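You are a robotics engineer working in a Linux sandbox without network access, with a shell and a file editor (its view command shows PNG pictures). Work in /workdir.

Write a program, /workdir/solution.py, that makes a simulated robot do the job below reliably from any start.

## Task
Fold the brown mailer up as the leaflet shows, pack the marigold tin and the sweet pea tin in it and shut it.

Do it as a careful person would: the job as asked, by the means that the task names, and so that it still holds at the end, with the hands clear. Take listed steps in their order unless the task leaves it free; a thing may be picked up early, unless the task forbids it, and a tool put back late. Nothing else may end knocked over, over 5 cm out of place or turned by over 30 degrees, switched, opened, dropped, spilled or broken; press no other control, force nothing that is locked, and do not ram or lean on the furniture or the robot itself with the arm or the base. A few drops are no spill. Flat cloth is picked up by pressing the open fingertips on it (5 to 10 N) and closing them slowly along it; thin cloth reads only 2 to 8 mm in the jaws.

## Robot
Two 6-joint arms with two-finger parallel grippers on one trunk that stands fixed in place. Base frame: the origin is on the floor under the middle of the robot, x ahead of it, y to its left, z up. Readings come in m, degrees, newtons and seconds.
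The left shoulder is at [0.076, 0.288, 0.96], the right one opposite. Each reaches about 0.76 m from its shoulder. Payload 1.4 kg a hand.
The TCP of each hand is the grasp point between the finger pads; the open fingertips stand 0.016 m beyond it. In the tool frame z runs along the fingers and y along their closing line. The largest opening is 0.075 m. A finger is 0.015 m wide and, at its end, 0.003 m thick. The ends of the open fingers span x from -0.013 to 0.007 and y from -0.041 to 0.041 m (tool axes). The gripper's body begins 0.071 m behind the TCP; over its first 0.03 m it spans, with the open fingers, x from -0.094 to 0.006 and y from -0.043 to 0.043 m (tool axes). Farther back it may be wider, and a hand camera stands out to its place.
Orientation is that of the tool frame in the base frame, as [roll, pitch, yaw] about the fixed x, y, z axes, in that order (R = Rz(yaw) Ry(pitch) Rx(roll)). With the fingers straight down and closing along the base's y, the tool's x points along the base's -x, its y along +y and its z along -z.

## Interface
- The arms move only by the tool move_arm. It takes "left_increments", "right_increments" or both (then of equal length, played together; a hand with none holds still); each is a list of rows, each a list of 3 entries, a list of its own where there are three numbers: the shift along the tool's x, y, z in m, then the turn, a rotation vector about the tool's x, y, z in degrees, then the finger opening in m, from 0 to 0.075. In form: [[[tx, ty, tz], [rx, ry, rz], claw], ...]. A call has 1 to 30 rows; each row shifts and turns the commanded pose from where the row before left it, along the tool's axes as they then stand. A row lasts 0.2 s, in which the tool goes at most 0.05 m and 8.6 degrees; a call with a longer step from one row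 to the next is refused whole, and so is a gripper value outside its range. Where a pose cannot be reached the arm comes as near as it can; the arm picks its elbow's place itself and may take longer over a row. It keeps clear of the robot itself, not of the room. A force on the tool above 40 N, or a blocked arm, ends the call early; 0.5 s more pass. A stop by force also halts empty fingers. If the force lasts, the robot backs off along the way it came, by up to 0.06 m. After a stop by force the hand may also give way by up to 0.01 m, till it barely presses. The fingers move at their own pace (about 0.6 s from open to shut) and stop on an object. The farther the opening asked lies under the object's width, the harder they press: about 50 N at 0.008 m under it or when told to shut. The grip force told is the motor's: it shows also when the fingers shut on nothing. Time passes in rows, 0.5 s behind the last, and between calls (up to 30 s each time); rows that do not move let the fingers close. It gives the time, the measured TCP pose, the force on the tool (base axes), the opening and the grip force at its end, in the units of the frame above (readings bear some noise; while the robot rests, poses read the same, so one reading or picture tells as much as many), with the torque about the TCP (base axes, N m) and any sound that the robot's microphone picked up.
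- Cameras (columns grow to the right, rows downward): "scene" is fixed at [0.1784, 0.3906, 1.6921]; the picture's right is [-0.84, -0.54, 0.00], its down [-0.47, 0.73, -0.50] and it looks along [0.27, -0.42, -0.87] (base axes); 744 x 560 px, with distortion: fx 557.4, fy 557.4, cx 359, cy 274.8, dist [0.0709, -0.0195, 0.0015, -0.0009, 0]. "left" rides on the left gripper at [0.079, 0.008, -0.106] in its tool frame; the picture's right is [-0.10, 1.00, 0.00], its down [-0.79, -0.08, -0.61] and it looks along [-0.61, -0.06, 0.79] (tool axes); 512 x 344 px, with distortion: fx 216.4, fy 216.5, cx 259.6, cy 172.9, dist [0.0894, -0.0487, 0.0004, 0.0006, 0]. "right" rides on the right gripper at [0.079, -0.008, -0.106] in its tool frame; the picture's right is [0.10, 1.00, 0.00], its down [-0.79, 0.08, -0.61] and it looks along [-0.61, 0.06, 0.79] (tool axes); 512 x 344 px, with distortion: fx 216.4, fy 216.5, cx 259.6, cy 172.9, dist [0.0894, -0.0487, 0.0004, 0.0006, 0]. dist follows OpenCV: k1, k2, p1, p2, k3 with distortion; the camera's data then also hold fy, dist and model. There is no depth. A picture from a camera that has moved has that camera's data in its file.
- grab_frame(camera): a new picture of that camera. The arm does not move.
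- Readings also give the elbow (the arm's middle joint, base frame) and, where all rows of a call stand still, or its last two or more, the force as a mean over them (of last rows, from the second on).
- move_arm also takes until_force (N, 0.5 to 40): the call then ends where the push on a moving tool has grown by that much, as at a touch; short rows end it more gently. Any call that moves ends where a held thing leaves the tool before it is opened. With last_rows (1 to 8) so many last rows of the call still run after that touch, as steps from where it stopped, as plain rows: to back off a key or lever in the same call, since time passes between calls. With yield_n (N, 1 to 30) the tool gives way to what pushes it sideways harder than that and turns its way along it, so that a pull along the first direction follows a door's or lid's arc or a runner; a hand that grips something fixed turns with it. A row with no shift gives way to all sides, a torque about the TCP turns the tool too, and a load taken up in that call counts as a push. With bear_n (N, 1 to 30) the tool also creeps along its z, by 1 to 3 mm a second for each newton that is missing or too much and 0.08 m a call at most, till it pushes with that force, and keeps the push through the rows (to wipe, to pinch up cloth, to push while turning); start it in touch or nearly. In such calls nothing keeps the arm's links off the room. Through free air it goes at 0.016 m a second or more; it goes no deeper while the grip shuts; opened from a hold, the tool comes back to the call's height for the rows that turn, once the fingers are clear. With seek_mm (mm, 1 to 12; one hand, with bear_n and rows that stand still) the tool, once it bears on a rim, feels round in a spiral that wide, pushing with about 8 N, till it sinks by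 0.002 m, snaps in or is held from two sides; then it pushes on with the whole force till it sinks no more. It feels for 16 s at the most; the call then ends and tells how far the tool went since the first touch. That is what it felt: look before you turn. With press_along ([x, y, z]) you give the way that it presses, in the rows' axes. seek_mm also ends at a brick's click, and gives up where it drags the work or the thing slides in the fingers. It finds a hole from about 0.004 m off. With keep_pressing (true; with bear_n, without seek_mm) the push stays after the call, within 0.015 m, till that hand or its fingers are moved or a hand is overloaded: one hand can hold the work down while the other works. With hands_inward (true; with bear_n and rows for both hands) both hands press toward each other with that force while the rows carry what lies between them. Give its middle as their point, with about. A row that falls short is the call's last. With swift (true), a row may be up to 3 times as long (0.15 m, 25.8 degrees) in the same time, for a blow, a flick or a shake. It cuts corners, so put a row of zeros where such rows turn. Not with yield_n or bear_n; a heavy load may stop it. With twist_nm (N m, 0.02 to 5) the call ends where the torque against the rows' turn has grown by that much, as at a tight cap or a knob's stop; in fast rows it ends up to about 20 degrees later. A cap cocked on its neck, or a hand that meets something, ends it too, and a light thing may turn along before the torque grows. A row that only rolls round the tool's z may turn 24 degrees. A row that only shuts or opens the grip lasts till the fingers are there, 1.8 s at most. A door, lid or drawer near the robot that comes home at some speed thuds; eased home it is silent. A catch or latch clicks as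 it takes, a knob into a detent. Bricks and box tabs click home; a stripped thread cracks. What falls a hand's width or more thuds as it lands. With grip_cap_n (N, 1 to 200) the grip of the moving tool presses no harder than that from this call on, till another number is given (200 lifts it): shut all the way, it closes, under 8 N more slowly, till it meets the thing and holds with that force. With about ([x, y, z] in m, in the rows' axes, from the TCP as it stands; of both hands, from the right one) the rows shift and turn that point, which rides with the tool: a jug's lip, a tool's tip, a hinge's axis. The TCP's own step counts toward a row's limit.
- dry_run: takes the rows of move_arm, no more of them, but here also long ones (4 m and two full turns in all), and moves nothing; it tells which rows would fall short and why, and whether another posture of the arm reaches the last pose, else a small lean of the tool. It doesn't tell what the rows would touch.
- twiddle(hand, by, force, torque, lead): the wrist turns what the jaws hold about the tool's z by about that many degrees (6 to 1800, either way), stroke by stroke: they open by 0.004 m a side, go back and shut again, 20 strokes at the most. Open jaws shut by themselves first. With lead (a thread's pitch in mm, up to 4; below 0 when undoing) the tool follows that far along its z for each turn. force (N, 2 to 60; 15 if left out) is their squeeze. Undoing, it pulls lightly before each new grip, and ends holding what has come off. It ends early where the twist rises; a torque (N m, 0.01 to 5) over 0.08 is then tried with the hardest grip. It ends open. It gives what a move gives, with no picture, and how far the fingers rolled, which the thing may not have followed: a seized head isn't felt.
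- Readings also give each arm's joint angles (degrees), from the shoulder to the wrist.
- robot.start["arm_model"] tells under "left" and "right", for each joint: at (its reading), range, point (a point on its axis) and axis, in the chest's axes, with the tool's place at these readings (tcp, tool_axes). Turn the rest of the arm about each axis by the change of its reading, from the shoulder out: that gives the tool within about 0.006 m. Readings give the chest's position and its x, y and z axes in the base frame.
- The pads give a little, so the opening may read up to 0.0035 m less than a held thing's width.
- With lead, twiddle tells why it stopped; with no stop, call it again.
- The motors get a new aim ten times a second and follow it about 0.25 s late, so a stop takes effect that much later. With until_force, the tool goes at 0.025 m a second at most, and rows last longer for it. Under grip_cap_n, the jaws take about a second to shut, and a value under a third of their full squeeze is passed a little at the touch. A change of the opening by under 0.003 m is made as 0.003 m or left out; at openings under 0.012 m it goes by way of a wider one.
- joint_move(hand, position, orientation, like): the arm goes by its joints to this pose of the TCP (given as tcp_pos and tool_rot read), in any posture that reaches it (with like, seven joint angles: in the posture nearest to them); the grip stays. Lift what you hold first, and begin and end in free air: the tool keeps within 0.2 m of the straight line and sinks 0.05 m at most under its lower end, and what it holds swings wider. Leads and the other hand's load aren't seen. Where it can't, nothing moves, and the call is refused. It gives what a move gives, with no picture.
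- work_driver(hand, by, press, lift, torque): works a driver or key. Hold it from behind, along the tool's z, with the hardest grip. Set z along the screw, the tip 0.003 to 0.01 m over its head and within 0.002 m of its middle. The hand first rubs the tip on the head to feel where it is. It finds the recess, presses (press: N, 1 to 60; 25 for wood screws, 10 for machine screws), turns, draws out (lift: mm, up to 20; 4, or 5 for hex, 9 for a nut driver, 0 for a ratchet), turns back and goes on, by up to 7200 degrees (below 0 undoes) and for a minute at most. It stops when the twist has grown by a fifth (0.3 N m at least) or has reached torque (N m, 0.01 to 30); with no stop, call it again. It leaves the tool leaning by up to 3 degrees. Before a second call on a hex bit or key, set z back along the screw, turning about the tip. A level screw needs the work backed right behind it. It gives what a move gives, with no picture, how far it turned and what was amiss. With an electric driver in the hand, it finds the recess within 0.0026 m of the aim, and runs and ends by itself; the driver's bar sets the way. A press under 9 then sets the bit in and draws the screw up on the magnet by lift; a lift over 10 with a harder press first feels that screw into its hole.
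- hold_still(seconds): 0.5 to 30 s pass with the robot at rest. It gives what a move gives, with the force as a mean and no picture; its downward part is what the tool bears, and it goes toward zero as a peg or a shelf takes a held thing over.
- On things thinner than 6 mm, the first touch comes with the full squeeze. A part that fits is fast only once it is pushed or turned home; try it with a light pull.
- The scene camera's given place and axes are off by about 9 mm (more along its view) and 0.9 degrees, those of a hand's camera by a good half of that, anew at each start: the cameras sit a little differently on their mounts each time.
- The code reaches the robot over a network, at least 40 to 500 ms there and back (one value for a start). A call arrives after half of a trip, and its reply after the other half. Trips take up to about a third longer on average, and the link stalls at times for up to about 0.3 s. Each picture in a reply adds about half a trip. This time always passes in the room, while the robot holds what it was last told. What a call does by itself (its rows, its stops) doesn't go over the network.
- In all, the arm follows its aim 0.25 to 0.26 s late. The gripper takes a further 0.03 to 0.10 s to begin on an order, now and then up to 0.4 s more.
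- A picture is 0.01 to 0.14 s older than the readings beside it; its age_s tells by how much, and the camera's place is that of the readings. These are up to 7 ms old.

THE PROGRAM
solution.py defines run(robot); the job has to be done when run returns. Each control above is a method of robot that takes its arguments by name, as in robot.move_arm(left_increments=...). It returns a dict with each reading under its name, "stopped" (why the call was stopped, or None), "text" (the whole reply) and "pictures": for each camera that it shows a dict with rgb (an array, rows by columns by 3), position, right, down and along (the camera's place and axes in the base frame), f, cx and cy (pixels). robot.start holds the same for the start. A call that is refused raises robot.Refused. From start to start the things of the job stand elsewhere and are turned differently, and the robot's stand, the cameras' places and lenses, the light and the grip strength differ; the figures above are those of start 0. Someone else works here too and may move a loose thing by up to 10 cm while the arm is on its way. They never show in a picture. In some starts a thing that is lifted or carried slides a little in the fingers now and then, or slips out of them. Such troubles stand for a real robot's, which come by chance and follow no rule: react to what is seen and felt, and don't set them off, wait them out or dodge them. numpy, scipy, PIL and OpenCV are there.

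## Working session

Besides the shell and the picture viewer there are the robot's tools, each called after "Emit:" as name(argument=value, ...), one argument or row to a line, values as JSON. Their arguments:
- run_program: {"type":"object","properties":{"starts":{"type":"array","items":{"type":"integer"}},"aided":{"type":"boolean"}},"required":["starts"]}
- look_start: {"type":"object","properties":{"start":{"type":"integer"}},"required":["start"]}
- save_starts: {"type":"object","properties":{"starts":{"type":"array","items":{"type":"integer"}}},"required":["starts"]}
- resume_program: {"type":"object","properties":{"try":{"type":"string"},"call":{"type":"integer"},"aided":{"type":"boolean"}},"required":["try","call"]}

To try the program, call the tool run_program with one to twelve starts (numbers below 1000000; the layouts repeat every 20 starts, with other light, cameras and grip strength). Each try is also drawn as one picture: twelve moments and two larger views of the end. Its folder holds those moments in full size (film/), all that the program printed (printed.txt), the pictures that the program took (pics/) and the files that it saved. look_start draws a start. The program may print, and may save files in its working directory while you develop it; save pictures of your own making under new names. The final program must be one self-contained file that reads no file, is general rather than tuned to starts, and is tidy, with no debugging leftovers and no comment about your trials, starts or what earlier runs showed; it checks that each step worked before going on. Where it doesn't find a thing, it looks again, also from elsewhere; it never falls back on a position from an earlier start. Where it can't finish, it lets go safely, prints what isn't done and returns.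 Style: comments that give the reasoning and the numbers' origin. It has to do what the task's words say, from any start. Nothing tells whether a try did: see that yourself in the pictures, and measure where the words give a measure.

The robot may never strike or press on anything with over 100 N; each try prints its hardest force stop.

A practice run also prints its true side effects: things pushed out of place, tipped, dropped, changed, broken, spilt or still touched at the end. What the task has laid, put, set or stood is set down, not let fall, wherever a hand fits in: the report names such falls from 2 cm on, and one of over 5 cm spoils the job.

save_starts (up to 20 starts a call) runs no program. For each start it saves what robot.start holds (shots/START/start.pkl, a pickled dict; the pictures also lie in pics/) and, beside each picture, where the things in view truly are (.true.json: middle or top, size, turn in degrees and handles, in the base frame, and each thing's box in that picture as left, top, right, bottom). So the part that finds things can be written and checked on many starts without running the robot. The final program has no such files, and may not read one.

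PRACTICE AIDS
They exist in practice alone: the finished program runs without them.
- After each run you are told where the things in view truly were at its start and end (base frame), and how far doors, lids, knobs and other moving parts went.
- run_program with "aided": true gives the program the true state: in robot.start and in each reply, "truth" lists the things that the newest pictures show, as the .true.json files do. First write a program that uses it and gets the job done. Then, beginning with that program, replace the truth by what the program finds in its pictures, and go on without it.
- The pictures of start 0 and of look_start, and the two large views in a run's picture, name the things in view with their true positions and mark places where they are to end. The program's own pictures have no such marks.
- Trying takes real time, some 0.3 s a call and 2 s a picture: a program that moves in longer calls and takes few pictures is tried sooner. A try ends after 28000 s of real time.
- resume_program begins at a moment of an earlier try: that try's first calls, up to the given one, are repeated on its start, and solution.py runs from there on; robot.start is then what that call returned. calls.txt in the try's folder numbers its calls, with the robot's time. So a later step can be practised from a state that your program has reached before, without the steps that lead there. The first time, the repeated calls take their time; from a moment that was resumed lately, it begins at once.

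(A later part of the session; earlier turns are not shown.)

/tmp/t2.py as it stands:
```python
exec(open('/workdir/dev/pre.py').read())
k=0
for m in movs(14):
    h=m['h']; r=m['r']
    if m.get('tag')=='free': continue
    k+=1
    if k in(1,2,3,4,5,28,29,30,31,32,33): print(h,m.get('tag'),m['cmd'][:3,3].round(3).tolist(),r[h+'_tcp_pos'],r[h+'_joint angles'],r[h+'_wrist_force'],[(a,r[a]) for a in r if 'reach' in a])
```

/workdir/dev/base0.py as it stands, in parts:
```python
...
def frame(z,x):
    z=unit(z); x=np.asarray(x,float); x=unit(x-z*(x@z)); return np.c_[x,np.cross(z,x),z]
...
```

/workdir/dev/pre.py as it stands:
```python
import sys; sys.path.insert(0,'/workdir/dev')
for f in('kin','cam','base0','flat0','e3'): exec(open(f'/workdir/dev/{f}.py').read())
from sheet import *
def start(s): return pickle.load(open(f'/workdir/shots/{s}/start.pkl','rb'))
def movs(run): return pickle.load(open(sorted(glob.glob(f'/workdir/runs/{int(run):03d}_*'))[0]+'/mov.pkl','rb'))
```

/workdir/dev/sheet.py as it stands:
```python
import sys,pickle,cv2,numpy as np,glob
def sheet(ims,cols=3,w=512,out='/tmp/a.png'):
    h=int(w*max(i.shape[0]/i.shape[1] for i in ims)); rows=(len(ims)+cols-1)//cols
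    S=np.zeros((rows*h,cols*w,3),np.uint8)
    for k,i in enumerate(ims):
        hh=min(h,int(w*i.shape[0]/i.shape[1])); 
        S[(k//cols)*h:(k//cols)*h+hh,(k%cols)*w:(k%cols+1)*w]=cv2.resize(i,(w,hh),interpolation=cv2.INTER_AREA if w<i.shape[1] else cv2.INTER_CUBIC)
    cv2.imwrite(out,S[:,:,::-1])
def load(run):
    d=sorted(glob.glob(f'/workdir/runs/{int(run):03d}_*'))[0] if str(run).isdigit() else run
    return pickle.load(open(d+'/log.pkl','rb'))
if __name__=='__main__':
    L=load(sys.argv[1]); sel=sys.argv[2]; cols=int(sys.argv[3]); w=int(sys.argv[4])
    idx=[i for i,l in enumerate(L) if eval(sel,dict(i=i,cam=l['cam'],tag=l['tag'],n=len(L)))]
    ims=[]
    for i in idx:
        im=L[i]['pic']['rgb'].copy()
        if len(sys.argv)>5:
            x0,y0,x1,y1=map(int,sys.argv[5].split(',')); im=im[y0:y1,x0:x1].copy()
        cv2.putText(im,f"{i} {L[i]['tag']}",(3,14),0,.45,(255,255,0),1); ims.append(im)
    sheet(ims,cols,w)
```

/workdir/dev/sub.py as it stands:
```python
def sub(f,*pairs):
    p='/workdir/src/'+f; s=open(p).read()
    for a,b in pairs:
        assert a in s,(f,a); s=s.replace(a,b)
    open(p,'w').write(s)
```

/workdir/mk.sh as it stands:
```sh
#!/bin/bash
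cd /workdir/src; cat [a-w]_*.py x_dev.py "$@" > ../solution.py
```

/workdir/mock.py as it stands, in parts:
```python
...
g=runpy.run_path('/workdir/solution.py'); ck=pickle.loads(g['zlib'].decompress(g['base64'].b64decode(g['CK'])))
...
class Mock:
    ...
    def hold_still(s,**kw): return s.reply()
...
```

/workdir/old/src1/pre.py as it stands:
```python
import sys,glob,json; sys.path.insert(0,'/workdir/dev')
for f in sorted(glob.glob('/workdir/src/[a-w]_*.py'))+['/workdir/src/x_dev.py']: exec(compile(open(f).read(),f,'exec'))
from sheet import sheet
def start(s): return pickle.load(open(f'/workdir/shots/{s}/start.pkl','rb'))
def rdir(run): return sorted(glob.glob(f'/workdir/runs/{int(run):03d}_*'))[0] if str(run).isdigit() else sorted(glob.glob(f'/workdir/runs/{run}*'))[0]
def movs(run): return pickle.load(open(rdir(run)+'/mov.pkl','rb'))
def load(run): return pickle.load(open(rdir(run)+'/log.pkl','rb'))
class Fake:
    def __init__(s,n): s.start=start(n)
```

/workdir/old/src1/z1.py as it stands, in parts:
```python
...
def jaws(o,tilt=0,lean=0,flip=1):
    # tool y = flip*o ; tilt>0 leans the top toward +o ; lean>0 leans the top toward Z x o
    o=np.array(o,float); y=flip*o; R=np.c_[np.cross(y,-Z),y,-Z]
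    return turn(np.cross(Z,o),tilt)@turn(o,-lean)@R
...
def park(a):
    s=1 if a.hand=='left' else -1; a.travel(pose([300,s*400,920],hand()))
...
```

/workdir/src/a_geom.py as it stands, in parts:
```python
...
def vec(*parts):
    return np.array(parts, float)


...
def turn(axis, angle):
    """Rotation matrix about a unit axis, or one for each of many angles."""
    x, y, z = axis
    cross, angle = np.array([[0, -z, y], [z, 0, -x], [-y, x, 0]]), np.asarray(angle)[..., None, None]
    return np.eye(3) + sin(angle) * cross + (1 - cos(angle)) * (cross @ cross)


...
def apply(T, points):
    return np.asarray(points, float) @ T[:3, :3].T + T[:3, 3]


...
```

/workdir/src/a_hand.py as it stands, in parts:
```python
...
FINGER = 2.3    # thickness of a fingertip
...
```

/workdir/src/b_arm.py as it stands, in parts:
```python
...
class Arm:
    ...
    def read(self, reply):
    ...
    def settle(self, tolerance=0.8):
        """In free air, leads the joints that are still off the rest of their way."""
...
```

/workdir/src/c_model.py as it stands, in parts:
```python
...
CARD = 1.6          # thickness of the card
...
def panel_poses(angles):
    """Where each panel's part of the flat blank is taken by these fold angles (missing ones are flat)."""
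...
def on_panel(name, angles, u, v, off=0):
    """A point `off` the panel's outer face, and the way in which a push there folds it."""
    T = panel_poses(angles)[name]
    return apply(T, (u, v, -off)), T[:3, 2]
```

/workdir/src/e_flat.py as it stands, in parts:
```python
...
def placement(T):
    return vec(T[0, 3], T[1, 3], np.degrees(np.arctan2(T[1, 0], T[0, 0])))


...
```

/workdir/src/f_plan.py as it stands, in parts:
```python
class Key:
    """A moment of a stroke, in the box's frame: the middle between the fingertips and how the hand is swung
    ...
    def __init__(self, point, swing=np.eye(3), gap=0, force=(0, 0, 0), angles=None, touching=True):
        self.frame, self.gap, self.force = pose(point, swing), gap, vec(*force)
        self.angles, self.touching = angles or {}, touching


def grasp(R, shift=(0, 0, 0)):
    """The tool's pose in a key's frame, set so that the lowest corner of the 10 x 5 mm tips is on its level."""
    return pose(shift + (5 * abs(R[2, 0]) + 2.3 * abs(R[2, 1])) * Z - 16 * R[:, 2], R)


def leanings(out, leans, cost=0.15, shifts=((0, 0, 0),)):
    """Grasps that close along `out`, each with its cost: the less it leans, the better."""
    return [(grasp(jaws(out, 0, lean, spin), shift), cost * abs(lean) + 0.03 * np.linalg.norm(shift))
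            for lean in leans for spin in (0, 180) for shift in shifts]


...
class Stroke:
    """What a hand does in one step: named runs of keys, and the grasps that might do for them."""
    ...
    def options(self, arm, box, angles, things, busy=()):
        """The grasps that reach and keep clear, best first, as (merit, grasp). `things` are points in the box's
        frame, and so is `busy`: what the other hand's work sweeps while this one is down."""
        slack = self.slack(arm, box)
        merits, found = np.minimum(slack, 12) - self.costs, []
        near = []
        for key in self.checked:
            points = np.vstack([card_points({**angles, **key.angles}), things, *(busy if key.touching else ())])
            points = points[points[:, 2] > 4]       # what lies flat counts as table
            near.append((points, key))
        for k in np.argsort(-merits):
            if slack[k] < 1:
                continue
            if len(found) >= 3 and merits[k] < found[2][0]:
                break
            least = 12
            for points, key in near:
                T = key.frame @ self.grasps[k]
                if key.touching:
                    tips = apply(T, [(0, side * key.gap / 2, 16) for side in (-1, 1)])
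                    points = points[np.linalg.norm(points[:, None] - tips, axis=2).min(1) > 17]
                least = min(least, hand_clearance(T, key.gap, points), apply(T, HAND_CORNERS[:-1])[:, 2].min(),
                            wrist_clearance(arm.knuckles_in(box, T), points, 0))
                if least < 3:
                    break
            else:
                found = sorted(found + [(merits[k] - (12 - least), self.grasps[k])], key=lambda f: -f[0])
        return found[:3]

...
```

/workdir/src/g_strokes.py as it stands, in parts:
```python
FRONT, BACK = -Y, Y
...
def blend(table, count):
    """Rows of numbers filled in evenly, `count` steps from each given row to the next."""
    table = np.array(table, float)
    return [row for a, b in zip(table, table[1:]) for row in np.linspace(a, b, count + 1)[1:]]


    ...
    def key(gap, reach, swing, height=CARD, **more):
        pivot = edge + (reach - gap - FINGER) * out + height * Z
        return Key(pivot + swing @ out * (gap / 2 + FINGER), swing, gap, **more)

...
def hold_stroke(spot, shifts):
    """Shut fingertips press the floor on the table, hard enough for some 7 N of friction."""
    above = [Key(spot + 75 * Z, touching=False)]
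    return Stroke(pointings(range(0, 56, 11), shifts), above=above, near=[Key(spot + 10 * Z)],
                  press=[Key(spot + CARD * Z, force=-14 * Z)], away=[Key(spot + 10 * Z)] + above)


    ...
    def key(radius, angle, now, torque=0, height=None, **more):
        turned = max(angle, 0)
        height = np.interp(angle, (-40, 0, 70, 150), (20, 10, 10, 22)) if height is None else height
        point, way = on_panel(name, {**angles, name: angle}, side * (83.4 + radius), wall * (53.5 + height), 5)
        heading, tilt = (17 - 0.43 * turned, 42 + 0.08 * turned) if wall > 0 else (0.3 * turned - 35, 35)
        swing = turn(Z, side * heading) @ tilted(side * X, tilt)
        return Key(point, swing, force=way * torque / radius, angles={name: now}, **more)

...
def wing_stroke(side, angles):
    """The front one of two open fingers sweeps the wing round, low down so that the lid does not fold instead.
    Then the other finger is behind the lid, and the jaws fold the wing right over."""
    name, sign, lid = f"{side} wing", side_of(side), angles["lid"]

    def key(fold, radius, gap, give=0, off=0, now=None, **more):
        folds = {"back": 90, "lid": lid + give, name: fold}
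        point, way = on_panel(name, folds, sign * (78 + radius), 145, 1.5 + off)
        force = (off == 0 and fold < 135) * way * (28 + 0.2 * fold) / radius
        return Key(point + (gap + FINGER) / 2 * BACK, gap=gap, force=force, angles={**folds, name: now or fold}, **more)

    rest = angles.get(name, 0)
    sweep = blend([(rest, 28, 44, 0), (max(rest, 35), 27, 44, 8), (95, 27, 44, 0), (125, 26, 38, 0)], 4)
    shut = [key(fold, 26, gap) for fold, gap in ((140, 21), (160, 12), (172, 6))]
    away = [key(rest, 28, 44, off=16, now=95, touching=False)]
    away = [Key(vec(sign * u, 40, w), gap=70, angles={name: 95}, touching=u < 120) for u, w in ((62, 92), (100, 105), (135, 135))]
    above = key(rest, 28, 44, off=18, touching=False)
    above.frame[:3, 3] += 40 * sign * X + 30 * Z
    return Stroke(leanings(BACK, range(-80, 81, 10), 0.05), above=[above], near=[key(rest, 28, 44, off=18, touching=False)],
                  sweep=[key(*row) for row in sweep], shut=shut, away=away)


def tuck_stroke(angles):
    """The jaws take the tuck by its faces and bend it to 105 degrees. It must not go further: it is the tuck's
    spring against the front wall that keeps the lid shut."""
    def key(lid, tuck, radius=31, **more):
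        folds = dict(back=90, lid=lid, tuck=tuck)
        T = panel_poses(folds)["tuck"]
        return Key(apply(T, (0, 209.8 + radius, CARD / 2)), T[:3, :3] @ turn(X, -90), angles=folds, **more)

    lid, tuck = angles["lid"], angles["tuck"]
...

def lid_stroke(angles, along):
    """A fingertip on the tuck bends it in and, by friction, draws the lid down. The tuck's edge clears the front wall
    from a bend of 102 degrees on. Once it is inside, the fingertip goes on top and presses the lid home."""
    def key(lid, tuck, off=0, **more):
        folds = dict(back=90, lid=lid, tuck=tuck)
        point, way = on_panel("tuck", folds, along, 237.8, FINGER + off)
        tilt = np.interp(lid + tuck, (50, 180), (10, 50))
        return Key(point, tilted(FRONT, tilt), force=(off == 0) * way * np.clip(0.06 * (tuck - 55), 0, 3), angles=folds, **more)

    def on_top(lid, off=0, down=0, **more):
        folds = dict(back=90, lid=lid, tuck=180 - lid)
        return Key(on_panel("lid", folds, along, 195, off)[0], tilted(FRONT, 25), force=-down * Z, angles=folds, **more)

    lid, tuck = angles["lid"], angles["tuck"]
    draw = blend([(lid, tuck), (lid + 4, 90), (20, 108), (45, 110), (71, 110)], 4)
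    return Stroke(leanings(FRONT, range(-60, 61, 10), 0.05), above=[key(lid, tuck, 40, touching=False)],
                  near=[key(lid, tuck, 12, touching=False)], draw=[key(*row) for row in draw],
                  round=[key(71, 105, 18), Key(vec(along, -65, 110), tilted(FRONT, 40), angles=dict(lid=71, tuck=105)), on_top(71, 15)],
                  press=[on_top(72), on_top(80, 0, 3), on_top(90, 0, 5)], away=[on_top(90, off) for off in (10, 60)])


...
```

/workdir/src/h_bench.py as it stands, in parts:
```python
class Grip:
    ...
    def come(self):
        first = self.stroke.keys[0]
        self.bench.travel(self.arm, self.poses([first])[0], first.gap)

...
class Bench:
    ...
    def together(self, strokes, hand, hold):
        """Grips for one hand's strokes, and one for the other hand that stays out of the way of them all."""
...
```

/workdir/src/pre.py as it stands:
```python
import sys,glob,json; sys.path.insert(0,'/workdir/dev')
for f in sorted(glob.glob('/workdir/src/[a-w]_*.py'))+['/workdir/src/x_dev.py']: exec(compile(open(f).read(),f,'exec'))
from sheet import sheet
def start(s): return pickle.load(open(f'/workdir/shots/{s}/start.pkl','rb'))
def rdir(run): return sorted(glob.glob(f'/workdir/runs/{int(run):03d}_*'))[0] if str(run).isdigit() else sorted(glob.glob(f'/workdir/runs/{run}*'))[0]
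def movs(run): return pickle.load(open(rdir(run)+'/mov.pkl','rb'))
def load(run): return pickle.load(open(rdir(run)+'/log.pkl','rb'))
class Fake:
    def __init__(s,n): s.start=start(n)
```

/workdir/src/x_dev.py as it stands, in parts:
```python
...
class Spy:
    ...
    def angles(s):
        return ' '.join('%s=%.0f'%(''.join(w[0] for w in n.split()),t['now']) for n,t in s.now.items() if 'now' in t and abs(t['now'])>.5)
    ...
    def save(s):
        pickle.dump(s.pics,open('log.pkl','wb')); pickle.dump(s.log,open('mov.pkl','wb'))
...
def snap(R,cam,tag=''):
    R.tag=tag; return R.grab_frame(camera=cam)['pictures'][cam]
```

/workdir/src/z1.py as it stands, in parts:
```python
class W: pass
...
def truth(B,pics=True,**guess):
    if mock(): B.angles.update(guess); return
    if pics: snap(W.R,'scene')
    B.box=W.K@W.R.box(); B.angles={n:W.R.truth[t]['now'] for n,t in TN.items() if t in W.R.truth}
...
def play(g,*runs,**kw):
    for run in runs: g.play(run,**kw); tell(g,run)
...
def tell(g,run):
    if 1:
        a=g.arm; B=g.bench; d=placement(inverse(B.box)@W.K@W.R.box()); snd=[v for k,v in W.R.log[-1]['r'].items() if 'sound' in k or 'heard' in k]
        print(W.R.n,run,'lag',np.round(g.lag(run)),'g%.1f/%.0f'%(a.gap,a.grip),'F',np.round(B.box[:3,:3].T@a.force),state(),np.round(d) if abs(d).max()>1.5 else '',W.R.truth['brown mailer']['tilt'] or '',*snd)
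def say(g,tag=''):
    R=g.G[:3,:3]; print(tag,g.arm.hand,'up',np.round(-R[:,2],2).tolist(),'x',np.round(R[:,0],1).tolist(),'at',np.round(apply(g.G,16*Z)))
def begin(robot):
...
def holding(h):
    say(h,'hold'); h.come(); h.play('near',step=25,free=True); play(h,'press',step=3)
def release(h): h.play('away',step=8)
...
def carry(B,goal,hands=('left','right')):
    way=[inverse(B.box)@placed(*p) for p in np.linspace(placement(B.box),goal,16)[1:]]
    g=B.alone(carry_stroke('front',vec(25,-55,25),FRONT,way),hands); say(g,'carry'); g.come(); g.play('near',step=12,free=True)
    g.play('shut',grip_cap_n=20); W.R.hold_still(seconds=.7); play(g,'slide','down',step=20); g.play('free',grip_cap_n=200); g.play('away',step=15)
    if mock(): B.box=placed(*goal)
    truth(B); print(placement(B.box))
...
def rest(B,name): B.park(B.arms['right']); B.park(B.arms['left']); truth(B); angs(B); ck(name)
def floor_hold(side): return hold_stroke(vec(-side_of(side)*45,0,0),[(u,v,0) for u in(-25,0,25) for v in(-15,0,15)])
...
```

View /tmp/a.png

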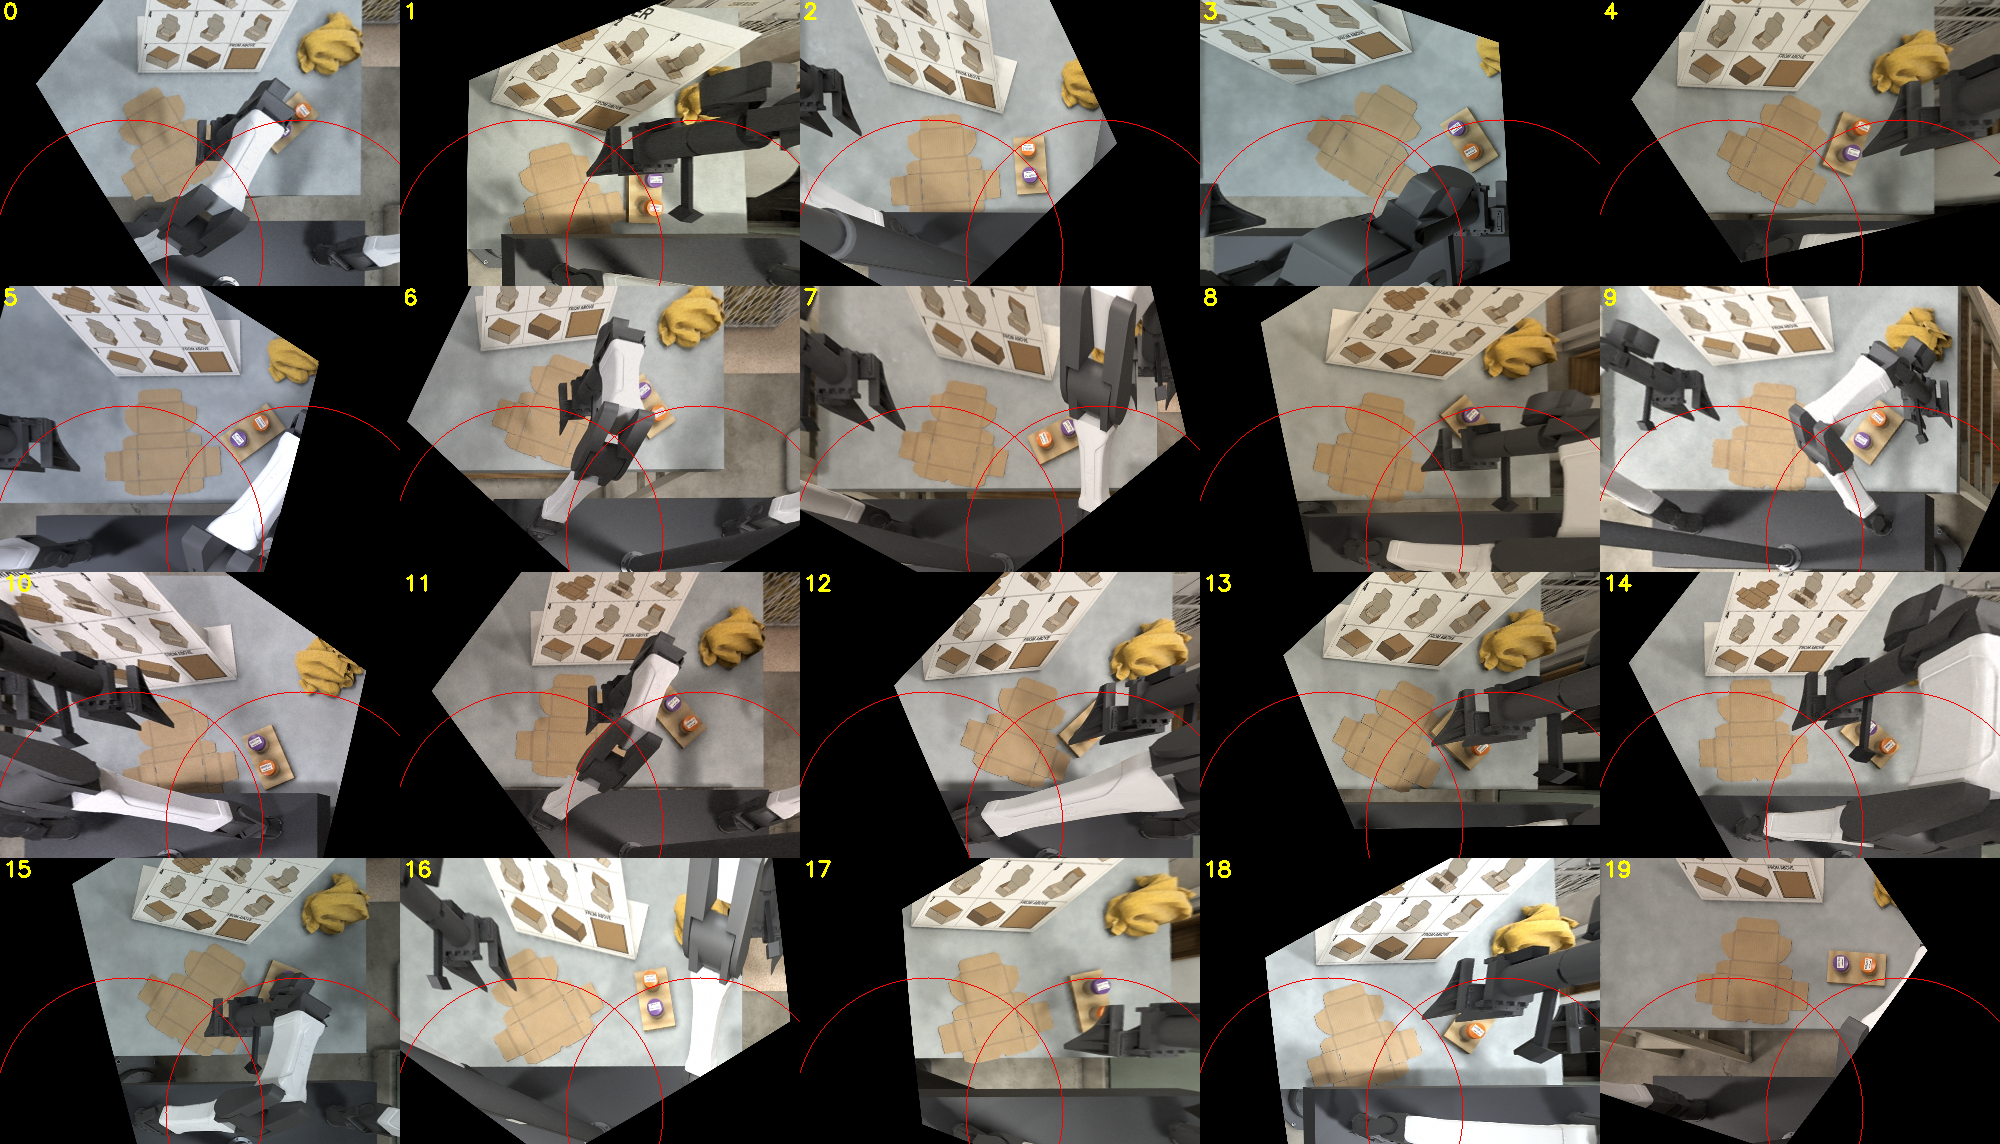

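```bash
cd /workdir; python3 - <<'E'
exec(open('/workdir/dev/sub.py').read())
sub('f_plan.py',("""        self.angles, self.touching = angles or {}, touching
""","""        self.angles, self.touching = angles or {}, touching

    def in_the_way(self, points, T):
        \"\"\"The points that the hand, at pose T, is not meant to touch: not those at its tips or between its jaws.\"\"\"
        if not self.touching:
            return points
        x, y, z = ((points - T[:3, 3]) @ T[:3, :3]).T
        at_tips = x ** 2 + (abs(y) - self.gap / 2) ** 2 + (z - 16) ** 2 < 17 ** 2
        return points[~(at_tips | (0 < self.gap < 15) & (abs(y) < 11) & (z > -60))]
"""),
("""                if key.touching:
                    tips = apply(T, [(0, side * key.gap / 2, 16) for side in (-1, 1)])
                    points = points[np.linalg.norm(points[:, None] - tips, axis=2).min(1) > 17]
""","""                points = key.in_the_way(points, T)
"""))
sub('g_strokes.py',("""    def key(lid, tuck, radius=31, **more):
        folds = dict(back=90, lid=lid, tuck=tuck)
        T = panel_poses(folds)["tuck"]
        return Key(apply(T, (0, 209.8 + radius, CARD / 2)), T[:3, :3] @ turn(X, -90), angles=folds, **more)
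""","""    def key(lid, tuck, radius=31, gap=CARD, **more):
        folds = dict(back=90, lid=lid, tuck=tuck)
        T = panel_poses(folds)["tuck"]
        return Key(apply(T, (0, 209.8 + radius, CARD / 2)), T[:3, :3] @ turn(X, -90), gap, angles=folds, **more)
"""),("""    away = [key(rest, 28, 44, off=16, now=95, touching=False)]
""",""))
s=open('/workdir/src/zpre2.txt').read()
import re
s=re.sub(r"if key.touching: pts=pts\[np.linalg.norm.*","pts=key.in_the_way(pts,T)",s); open('/workdir/src/zpre2.txt','w').write(s)
E
cat > src/t3.py <<'E'
def wing(B,side):
    (g,),h=B.together([wing_stroke(side,B.angles)],side,floor_hold(side)); B.park(g.arm); holding(h); n=side+' wing'
    say(g,n); g.come(); g.play('near',step=15,free=True); g.arm.settle()
    for k in g.stroke.runs['sweep'][1::2]+g.stroke.runs['shut']:
        g.stroke.runs['.']=[k]; g.play('.'); snap(W.R,g.arm.hand); tell(g,'.')
    if side=='right': g.play([k],gap=0); snap(W.R,g.arm.hand); tell(g,'.')
    g.play(g.stroke.runs['away'][:1]); g.play('away',step=15); release(h); B.angles[n]=95; truth(B)
def run(robot):
    R,B,L,Rt=begin(robot)
    try:
        wing(B,'left'); wing(B,'right'); rest(B,'wings'); print(placement(B.box))
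    finally: R.save()
E
./mk.sh y_ck.py z1.py t3.py; python3 mock.py | tail -3
```

```text
mock ok ['hold right up [0.26, -0.26, 0.93] x [1.0, 0.0, -0.3] at [ 0. -0.  2.]', 'left wing left up [-0.77, -0.0, 0.64] x [0.6, 0.0, 0.8] at [-2.  0.  5.]', 'hold left up [-0.0, -0.54, 0.84] x [-0.0, -0.8, -0.5] at [25. -1.  5.]', 'right wing right up [0.94, -0.0, 0.34] x [0.3, 0.0, -0.9] at [0. 0. 5.]', "{'f': 89, 'b': 89, 'l': -8, 't': 7, 'lo': 90, 'lt': 89, 'li': 92, 'lw': 95, 'lfe': 90, 'lbe': 90, 'ro': 90, 'rt': 88, 'ri': 93, 'rw': 95, 'rfe': 90, 'rbe': 89}", 'CK wings 400', '[364.3 124.6 -88.8]']
```

Emit:
resume_program(
  try="062_start17",
  call=342,
  aided=true,
)

```text
start 17: the program ran to its end; ended at 898 s after 65 calls; force stops 0; side effects: none; picture: runs/063_start17/film.png
truly, at the start (base frame, m): brown mailer middle [0.356, 0.076, 0.741], turned -77.0 degrees; marigold tin middle [0.4, -0.254, 0.764], turned -82.0 degrees; brown mailer inside top [0.36, 0.076, 0.742], turned -77.0 degrees; sweet pea tin middle [0.49, -0.235, 0.764], turned -74.0 degrees; brown mailer front wall middle [0.279, 0.058, 0.741], turned to 0.0 degrees (shut 90.0, open 0.0); brown mailer left front ear middle [0.256, 0.162, 0.741], turned to -0.0 degrees (shut 90.0, open 0.0); brown mailer left outer wall middle [0.331, 0.185, 0.741], turned to -0.0 degrees (shut 90.0, open 0.0); brown mailer left wall top middle [0.324, 0.212, 0.741], turned to 0.0 degrees (shut 90.0, open 0.0); brown mailer back wall middle [0.434, 0.094, 0.741], turned to -0.0 degrees (shut 90.0, open 0.0); brown mailer left back ear middle [0.408, 0.197, 0.741], turned to 0.0 degrees (shut 90.0, open 0.0); brown mailer right front ear middle [0.304, -0.046, 0.741], turned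 to -0.0 degrees (shut 90.0, open 0.0); brown mailer right outer wall middle [0.381, -0.034, 0.741], turned to -0.0 degrees (shut 90.0, open 0.0); brown mailer left inner wall middle [0.318, 0.239, 0.741], turned to 0.0 degrees (shut 90.0, open 0.0); seed tin board middle [0.445, -0.244, 0.745], turned -78.0 degrees; brown mailer right wall top middle [0.388, -0.061, 0.741], turned to 0.0 degrees (shut 90.0, open 0.0); brown mailer right back ear middle [0.456, -0.011, 0.741], turned to 0.0 degrees (shut 90.0, open 0.0)
truly, at the end (base frame, m): brown mailer middle [0.344, 0.138, 0.741], turned -74.0 degrees; marigold tin middle [0.4, -0.254, 0.764], turned -82.0 degrees; sweet pea tin middle [0.49, -0.235, 0.764], turned -74.0 degrees; brown mailer left lid wing middle [0.366, 0.245, 0.847], turned to 7.7 degrees (shut 90.0, open 0.0); brown mailer left wall top middle [0.321, 0.219, 0.793], turned to 88.5 degrees (shut 90.0, open 0.0); brown mailer left outer wall middle [0.32, 0.221, 0.767], turned to 89.5 degrees (shut 90.0, open 0.0); brown mailer left inner wall middle [0.322, 0.217, 0.768], turned to 91.7 degrees (shut 90.0, open 0.0); seed tin board middle [0.445, -0.244, 0.745], turned -78.0 degrees; brown mailer tuck flap middle [0.396, 0.153, 0.921], turned to -1.8 degrees (shut 90.0, open 0.0); brown mailer lid middle [0.395, 0.153, 0.845], turned to -0.4 degrees (shut 90.0, open 0.0); brown mailer back wall middle [0.395, 0.153, 0.767], turned to 90.3 degrees (shut 90.0, open 0.0); brown mailer front wall middle [0.292, 0.124, 0.767], turned to 89.5 degrees (shut 90.0, open 0.0); brown mailer right lid wing middle [0.397, 0.075, 0.847], turned to 96.4 degrees (shut 90.0, open 0.0); brown mailer right wall top middle [0.366, 0.058, 0.793], turned to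 87.7 degrees (shut 90.0, open 0.0); brown mailer right outer wall middle [0.367, 0.055, 0.767], turned to 89.5 degrees (shut 90.0, open 0.0)
truly, parts that move: brown mailer front wall turns from 90 (shut) to 0 (open) degrees: 0 at the start, 0 to 89.5 on the way, 89.5 at the end; brown mailer left front ear turns from 90 (shut) to 0 (open) degrees: -0 at the start, -0 to 89.5 on the way, 89.5 at the end; brown mailer left outer wall turns from 90 (shut) to 0 (open) degrees: -0 at the start, -0 to 89.7 on the way, 89.5 at the end; brown mailer left wall top turns from 90 (shut) to 0 (open) degrees: 0 at the start, 0 to 92.6 on the way, 88.5 at the end; brown mailer back wall turns from 90 (shut) to 0 (open) degrees: -0 at the start, -0 to 91.5 on the way, 90.3 at the end; brown mailer left back ear turns from 90 (shut) to 0 (open) degrees: 0 at the start, 0 to 89.5 on the way, 89.5 at the end; brown mailer right front ear turns from 90 (shut) to 0 (open) degrees: -0 at the start, -0 to 89.9 on the way, 89.5 at the end; brown mailer right outer wall turns from 90 (shut) to 0 (open) degrees: -0 at the start, -0 to 90.5 on the way, 89.5 at the end
hold right up [0.26, -0.26, 0.93] x [1.0, 0.0, -0.3] at [ 0. -0.  2.]
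345 press lag [-6.  9.  4.] g0.0/37 F [-0. -2. 18.]   
left wing left up [-0.77, -0.0, 0.64] x [0.6, 0.0, 0.8] at [-2.  0.  5.]
349 . lag [-1.  1.  2.] g44.4/0 F [-1.  5. -3.] b=92 lw=11  
351 . lag [-0. -2.  2.] g44.4/0 F [-4.  7. -3.] l=8  
353 . lag [ 4. -7.  1.] g44.4/0 F [-5.  4.  0.] lw=20  
355 . lag [  5. -11.  -2.] g44.4/0 F [-5.  4.  0.] lw=15  
357 . lag [ -0. -12.  -5.] g41.0/0 F [-4.  5. -0.] lw=17  
359 . lag [  1. -10.  -5.] g37.9/0 F [-3.  2. -1.] lw=19  
361 . lag [ 1. -6. -4.] g20.9/0 F [-1.  2. -1.] t=5  
363 . lag [ 0. -4. -4.] g11.8/0 F [-0. -2.  1.] lw=14  
365 . lag [-0. -3. -3.] g5.5/0 F [-0. -4.  1.] t=7 lw=11  
hold left up [-0.27, -0.47, 0.84] x [-0.9, -0.2, -0.4] at [-1. 14.  5.]
374 press lag [10. 11.  3.] g0.0/39 F [-3. -6. 24.] l=2 lw=8  
right wing right up [0.94, -0.0, 0.34] x [0.3, 0.0, -0.9] at [0. 0. 5.]
382 . lag [-0. -1.  6.] g43.9/0 F [ 1.  8. -2.] l=6 t=-2 rw=13  
384 . lag [-2. -2.  5.] g43.9/0 F [ 2.  7. -3.] l=8 rw=24  
386 . lag [-2. -1.  6.] g44.2/0 F [ 2.  6. -2.] l=7 rw=56  
388 . lag [-2. -3.  3.] g44.2/0 F [ 2.  8. -4.] l=2 rw=88  
390 . lag [-1. -1.  3.] g41.3/0 F [ 2. -1.  1.] l=-1 rw=105  
392 . lag [-0. -2.  1.] g38.2/0 F [ 2. -3.  2.] b=90 l=-3 rw=120  
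394 . lag [-3. -0.  5.] g21.4/0 F [1. 5. 1.] l=-1 rw=130  
396 . lag [-7.  1.  5.] g11.5/1 F [ 3. -3.  2.] rw=151  
398 . lag [-6. -0.  6.] g5.5/2 F [ 3. -3.  0.] rw=170  
400 . lag [-6. -1.  6.] g3.6/53 F [ 4. -4.  2.] rw=172  
{'f': 90, 'b': 90, 't': -2, 'lo': 90, 'lt': 88, 'li': 92, 'lw': 8, 'lfe': 90, 'lbe': 90, 'ro': 90, 'rt': 88, 'ri': 93, 'rw': 96, 'rfe': 90, 'rbe': 89}
CK wings 407
[348.3 125.2 -76.6]
```

```bash
cd /workdir; python3 dev/sheet.py 63 "i in (0,1,2,3,10,11,12,13)" 4 480; python3 - <<'E'
exec(open('/workdir/src/pre.py').read())
for p in load(63)[:19]:
    m=p['truth']['brown mailer']; print(p['n'],m['centre'],m['yaw'],'brown mailer' in p['fresh'],end=' | ')
E
```

```text
349 [0.36, 0.138, 0.741] -86.0 True | 351 [0.36, 0.138, 0.741] -86.0 True | 353 [0.359, 0.138, 0.741] -86.0 True | 355 [0.359, 0.138, 0.741] -86.0 True | 357 [0.359, 0.138, 0.741] -86.0 True | 359 [0.359, 0.138, 0.741] -86.0 True | 361 [0.359, 0.138, 0.741] -86.0 True | 363 [0.359, 0.138, 0.741] -86.0 True | 365 [0.359, 0.138, 0.741] -86.0 True | 369 [0.344, 0.138, 0.741] -74.0 True | 382 [0.344, 0.138, 0.741] -74.0 True | 384 [0.344, 0.138, 0.741] -74.0 True | 386 [0.344, 0.138, 0.741] -74.0 True | 388 [0.344, 0.138, 0.741] -74.0 True | 390 [0.344, 0.138, 0.741] -74.0 True | 392 [0.344, 0.138, 0.741] -74.0 True | 394 [0.344, 0.138, 0.741] -74.0 True | 396 [0.344, 0.138, 0.741] -74.0 True | 398 [0.344, 0.138, 0.741] -74.0 True | 
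```

View /tmp/a.png

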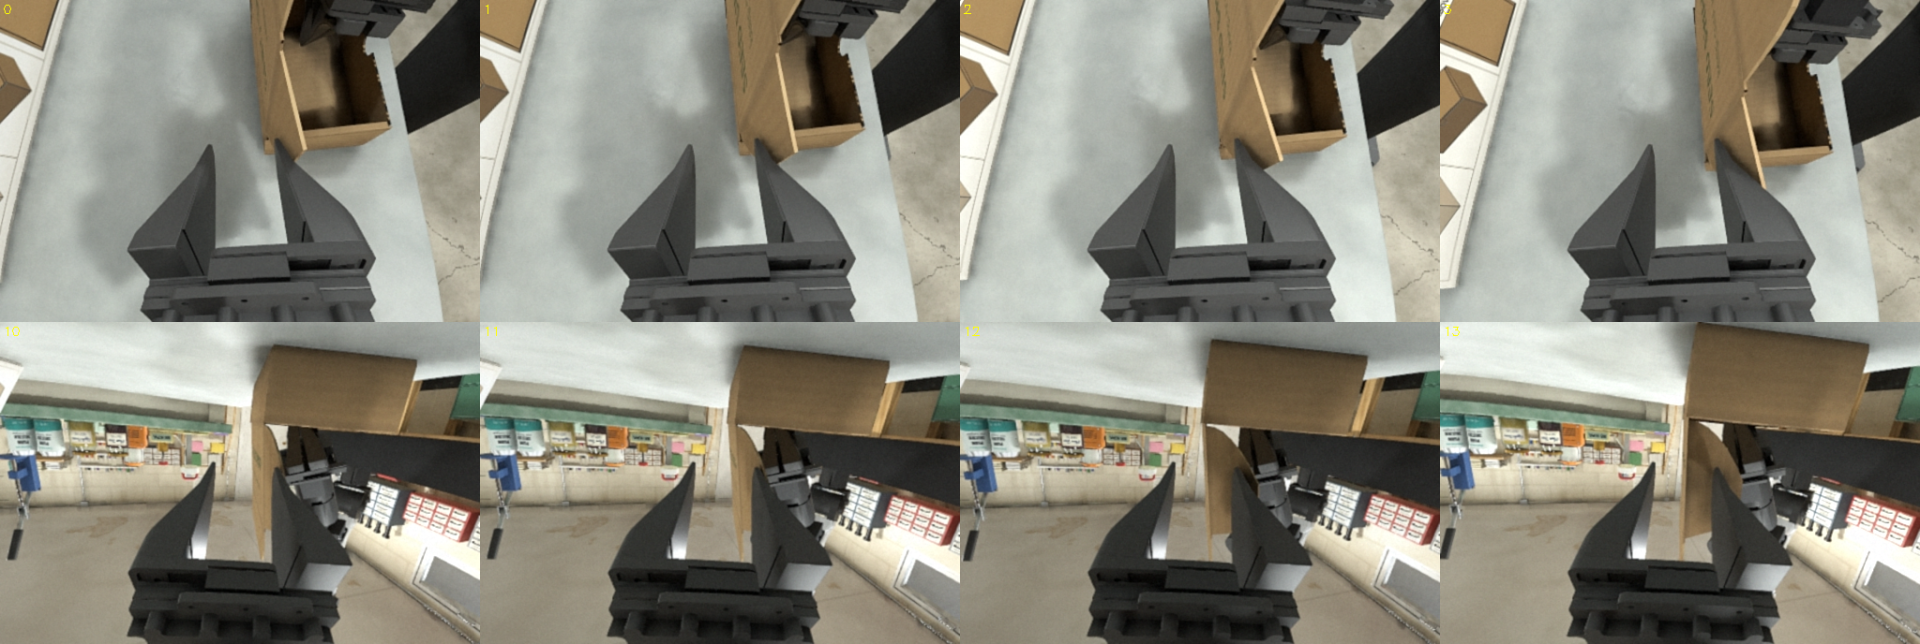

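```bash
cd /workdir; python3 ck.py 63 wings; python3 - <<'E'
exec(open('/workdir/dev/sub.py').read())
sub('g_strokes.py',("""    def key(fold, radius, gap, give=0, off=0, now=None, **more):
        folds = {"back": 90, "lid": lid + give, name: fold}
        point, way = on_panel(name, folds, sign * (78 + radius), 145, 1.5 + off)
        force = (off == 0 and fold < 135) * way * (28 + 0.2 * fold) / radius
        return Key(point + (gap + FINGER) / 2 * BACK, gap=gap, force=force, angles={**folds, name: now or fold}, **more)

    rest = angles.get(name, 0)
    sweep = blend([(rest, 28, 44, 0), (max(rest, 35), 27, 44, 8), (95, 27, 44, 0), (125, 26, 38, 0)], 4)
    shut = [key(fold, 26, gap) for fold, gap in ((140, 21), (160, 12), (172, 6))]
""","""    def key(fold, radius, gap, give=0, height=44, off=0, **more):
        folds = {"back": 90, "lid": lid + give, name: fold}
        point, way = on_panel(name, folds, sign * (78 + radius), 105.4 + height, 1.5 + off)
        force = (off == 0 and fold < 135) * way * (35 + 0.2 * fold) / radius
        return Key(point + (gap + FINGER) / 2 * BACK, gap=gap, force=force, angles=folds, **more)

    rest = angles.get(name, 0)
    sweep = blend([(rest, 28, 48, 0, 36), (max(rest, 35), 30, 48, 14, 38), (max(rest, 65), 32, 48, 12, 42),
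                   (100, 31, 48, 4, 44), (125, 29, 42, 0, 44)], 3)
    shut = [key(fold, 28, gap) for fold, gap in ((140, 22), (160, 12), (172, 6))]
"""),("""    above = key(rest, 28, 44, off=18, touching=False)
    above.frame[:3, 3] += 40 * sign * X + 30 * Z
    return Stroke(leanings(BACK, range(-80, 81, 10), 0.05), above=[above], near=[key(rest, 28, 44, off=18, touching=False)],
""","""    above, near = (key(rest, 28, 48, 0, 36, 18, touching=False) for _ in range(2))
    above.frame[:3, 3] += 40 * sign * X + 30 * Z
    return Stroke(leanings(BACK, [sign * lean for lean in range(-80, -49, 5)], 0), above=[above], near=[near],
"""),("""                  press=[Key(spot + CARD * Z, force=-14 * Z)], away""","""                  press=[Key(spot), Key(spot + CARD * Z, force=-12 * Z)], away"""),
("def lid_stroke(","""def tin_grasps():
    return leanings(Y, range(-40, 41, 10))


def tin_stroke(middle, heading, grasps, opening):
    \"\"\"Down to a tin's place and up again, with the fingertips 6 mm over its bottom.\"\"\"
    key = lambda height, **more: Key(middle + (6 + height) * Z, turn(Z, heading), opening, **more)
    return Stroke(grasps, above=[key(85, touching=False)], near=[key(35), key(8)], down=[key(0)], away=[key(35), key(85)])


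def lid_stroke("""))
E
cat > src/t3.py <<'E'
def wing(B,side):
    (g,),h=B.together([wing_stroke(side,B.angles)],side,floor_hold(side)); B.park(g.arm); holding(h); n=side+' wing'
    say(g,n); g.come(); g.play('near',step=15,free=True); g.arm.settle()
    for ks in (g.stroke.runs['sweep'][:6],g.stroke.runs['sweep'][6:],g.stroke.runs['shut']):
        g.stroke.runs['.']=ks; g.play('.'); snap(W.R,g.arm.hand); tell(g,'.')
    g.play(ks[-1:],gap=0); snap(W.R,g.arm.hand); tell(g,'.')
    g.play(g.stroke.runs['away'][:1]); g.play('away',step=15); release(h); B.angles[n]=95; truth(B)
def tuck(B,hand):
    (g,),h=B.together([tuck_stroke(B.angles)],hand,hold_stroke(vec(0,0,0),[(u,v,0) for u in(-50,-25,0,25,50) for v in(-25,0,25)])); B.park(g.arm); holding(h)
    say(g,'tuck'); g.come(); g.play('near',step=15,free=True); g.play('shut',gap=0,grip_cap_n=15); W.R.hold_still(seconds=.7); tell(g,'shut')
    for r in('bend','back'): g.play(r,gap=0,step=10,swing=7); snap(W.R,'scene'); tell(g,r)
    g.play(g.stroke.runs['away'][:1],grip_cap_n=200); g.play('away',step=15); release(h); B.angles.update(lid=-10,tuck=58); truth(B)
def run(robot):
    R,B,L,Rt=begin(robot)
    try:
        carry(B,(360,125,-90)); wing(B,'left'); rest(B,'wings'); carry(B,(330,90,-10)); rest(B,'turned'); tuck(B,'right'); rest(B,'tuck'); print(placement(B.box))
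    finally: R.save()
E
./mk.sh y_ck.py z1.py t3.py; python3 mock.py | tail -3
```

```text
/workdir/runs/063_start17 407
CK turned 446

[('run', "carry(B,(360,125,-90)); wing(B,'left'); rest(B,'wings'); carry(B,(330,90,-10)); rest(B,'turned'); tuck(B,'righ"), ('tuck', '(g,),h=B.together([tuck_stroke(B.angles)],hand,hold_stroke(vec(0,0,0),[(u,v,0) for u in(-50,-25,0,25,50) for v')] Trouble('the right hand cannot get at it')
```

```bash
cd /workdir; cat src/t2.py; grep -n "pictures\b" -r src/*.py | head -3; python3 - <<'E'
exec(open('/workdir/src/pre.py').read())
for s in range(20):
    st=start(s); print(s,np.round(np.array(st['left_tcp_pos'])*1e3),np.round(np.array(st['right_tcp_pos'])*1e3),np.round(np.array(st['pictures']['scene']['position'])*1e3),round(st['pictures']['scene']['f']),st['pictures']['scene']['rgb'].shape[:2],np.round(st['chest position'],3), np.round(np.array(st['arm_model']['left']['point'][0])*1e3))
E
```

```text
def run(robot):
    R=Spy(robot); A={h:Arm(R,h) for h in('left','right')}; R.arms=A
    try:
        M=R.box(); views=[]; touches=[]; c=M[:3,3]
        for h,a in A.items():
            s=1 if h=='left' else -1
            r=R.joint_move(hand=h,position=[.3,s*.4,.92],orientation=[180,0,180]); a.read(r); a.command=pose([300,s*400,920],hand()); a.aim=a.chain.solve(a.command,a.q)[0]
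        for h,a in A.items():
            s=1 if h=='left' else -1
            tw=unit(a.chain.points[0][:2]-c[:2]); sd=vec(-tw[1],tw[0])
            for p,z,yaw,lean in(((0,0),90,0,tw*5),((0,60),50,-70,tw*10+sd*25),((80,0),50,70,tw*10-sd*25),((20,0),50,0,tw*35),((-30,100),50,-40,tw*0),((100,60),40,30,tw*10)):
                T=tip(c+vec(p[0],s*p[1],z),hand(yaw-(0 if s>0 else -20),lean))
                if a.joints_for(T,a.chain.home)[1]>1: print('unreach',h,p); continue
                a.travel(T); pic=snap(R,h,'cal')
                C,n,e=fit_flat(pic,inverse(M)@a.pose()@a.mount)
                views.append(dict(arm=a,q=a.q,camera=C,place=0,picture=pic,gap=a.gap,tips=np.array([find_fingertip(pic,x) for x in project(pic,a.mount,fingertip_marks(a.gap))])))
                (M,),res=calibrate(list(A.values()),views,[M],touches); a.aim=a.q.copy() if 0 else a.aim
                print(h,n,round(e,2),end='; ')
            a.travel(M@tip((0,0,40),M[:3,:3].T@hand()),opening=0); a.move(M@tip((0,0,12),M[:3,:3].T@hand(0,tw*0)),free=True); a.settle()
            a.move(M@tip((0,0,1.6),M[:3,:3].T@hand(0,tw*0)),push=vec(0,0,-3),step=3)
            print('touch',apply(inverse(M)@a.pose(),16*Z),a.force)
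            touches.append((a,a.q,TABLE+CARD)); (M,),res=calibrate(list(A.values()),views,[M],touches)
            print(a.extra,a.offset,difference(a.given_mount,a.mount),placement(M))
            a.move(nudge(a.goal(),vec(0,0,8,0,0,0)),step=4); a.move(nudge(a.goal(),vec(0,0,80,0,0,0)),opening=75)
            a.travel(pose([300,s*400,920],hand()))
        print(np.sqrt(((res[26:26+10*len(views)].reshape(-1,10)*vec(1,1,1,.3,.3,.3,1.5,1.5,1.5,1.5))**2).mean(0)),res[-2:]*.3); pickle.dump(([dict(v,arm=v['arm'].hand) for v in views],[(a.hand,q,z) for a,q,z in touches]),open('cal.pkl','wb'))
        checkpoint(R,'cal',M)
    finally: R.save()
src/b_arm.py:101:        self.mount = self.given_mount = inverse(self.told) @ camera_pose(robot.start["pictures"][hand])
src/x_dev.py:12:                if any(w in l.lower() for w in('click','thud','sound','heard','crack')): print('SOUND',s.n,l[:150],[k for k in r if any(w in k+str(r[k] if k not in('text','pictures','truth') else '') for w in('click','thud','sound'))])
src/x_dev.py:14:                s.pics.append(dict(cam=kw['camera'],tag=s.tag,n=s.n,pic=r['pictures'][kw['camera']],truth=dict(s.truth),fresh=list(s.now),arms={h:dict(q=a.q.copy(),told=a.told.copy(),T=a.pose(),gap=a.gap,mount=getattr(a,'mount',None)) for h,a in s.arms.items()}))
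0 [323.  80. 954.] [ 307. -549.  954.] [ 178.  391. 1692.] 557 (560, 744) [0. 0. 1.] [ 60. 300. -41.]
1 [340. 262. 952.] [268. -56. 995.] [ 290.  811. 1437.] 633 (560, 744) [-0.  0.  1.] [ 60. 300. -41.]
2 [ 320.  378. 1002.] [ 310. -373.  949.] [-111. -269. 1652.] 762 (560, 744) [-0.  0.  1.] [ 60. 300. -41.]
3 [ 257.   88. 1013.] [ 267. -459. 1001.] [ 431. -755. 1471.] 762 (560, 744) [-0.  0.  1.] [ 60. 300. -41.]
4 [ 291.  162. 1023.] [ 279. -443.  982.] [ 118.  770. 1410.] 762 (560, 744) [0. 0. 1.] [ 60. 300. -41.]
5 [ 279.  181. 1022.] [ 278. -445.  951.] [ 197. -537. 1619.] 762 (560, 744) [-0. -0.  1.] [ 60. 300. -41.]
6 [326. 220. 952.] [ 288. -421.  997.] [-147.  610. 1848.] 762 (560, 744) [-0. -0.  1.] [ 60. 300. -41.]
7 [ 275.  187. 1016.] [ 369. -458.  952.] [-123. -419. 1538.] 596 (560, 744) [-0. -0.  1.] [ 60. 300. -41.]
8 [299. 146. 974.] [ 266. -459.  975.] [ 283.  919. 1661.] 762 (560, 744) [-0.  0.  1.] [ 60. 300. -41.]
9 [354. 174. 953.] [ 338. -511.  954.] [ -174. -1068.  2131.] 762 (560, 744) [-0. -0.  1.] [ 60. 300. -41.]
10 [303. 142. 987.] [ 305. -134. 1006.] [  45. -921. 1580.] 762 (560, 744) [0. 0. 1.] [ 60. 300. -41.]
11 [300. 146. 973.] [ 324. -525.  951.] [ -74.  602. 1871.] 762 (560, 744) [ 0. -0.  1.] [ 60. 300. -41.]
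12 [274.   3. 953.] [ 305. -286.  976.] [  99.  609. 1378.] 694 (560, 744) [-0.  0.  1.] [ 60. 300. -41.]
13 [320.  98. 953.] [ 352. -179.  952.] [ 223.  690. 1367.] 762 (560, 744) [0. 0. 1.] [ 60. 300. -41.]
14 [ 323.  222. 1009.] [ 281. -437.  951.] [ 142.  633. 1504.] 558 (560, 744) [-0. -0.  1.] [ 60. 300. -41.]
15 [314. 113. 953.] [ 246. -477. 1020.] [ 290.  713. 1846.] 762 (560, 744) [0. 0. 1.] [ 60. 300. -41.]
16 [327. 218. 952.] [ 366. -463.  951.] [-190. -369. 1585.] 625 (560, 744) [0. 0. 1.] [ 60. 300. -41.]
17 [316.  99. 953.] [ 326. -224.  981.] [ 371.  766. 1360.] 652 (560, 744) [ 0. -0.  1.] [ 60. 300. -41.]
18 [336. 203. 976.] [266. -49. 953.] [ 226.  746. 1391.] 651 (560, 744) [ 0. -0.  1.] [ 60. 300. -41.]
19 [ 238.  490. 1008.] [ 284. -436.  951.] [  41. -430. 1642.] 762 (560, 744) [-0. -0.  1.] [ 60. 300. -41.]
```

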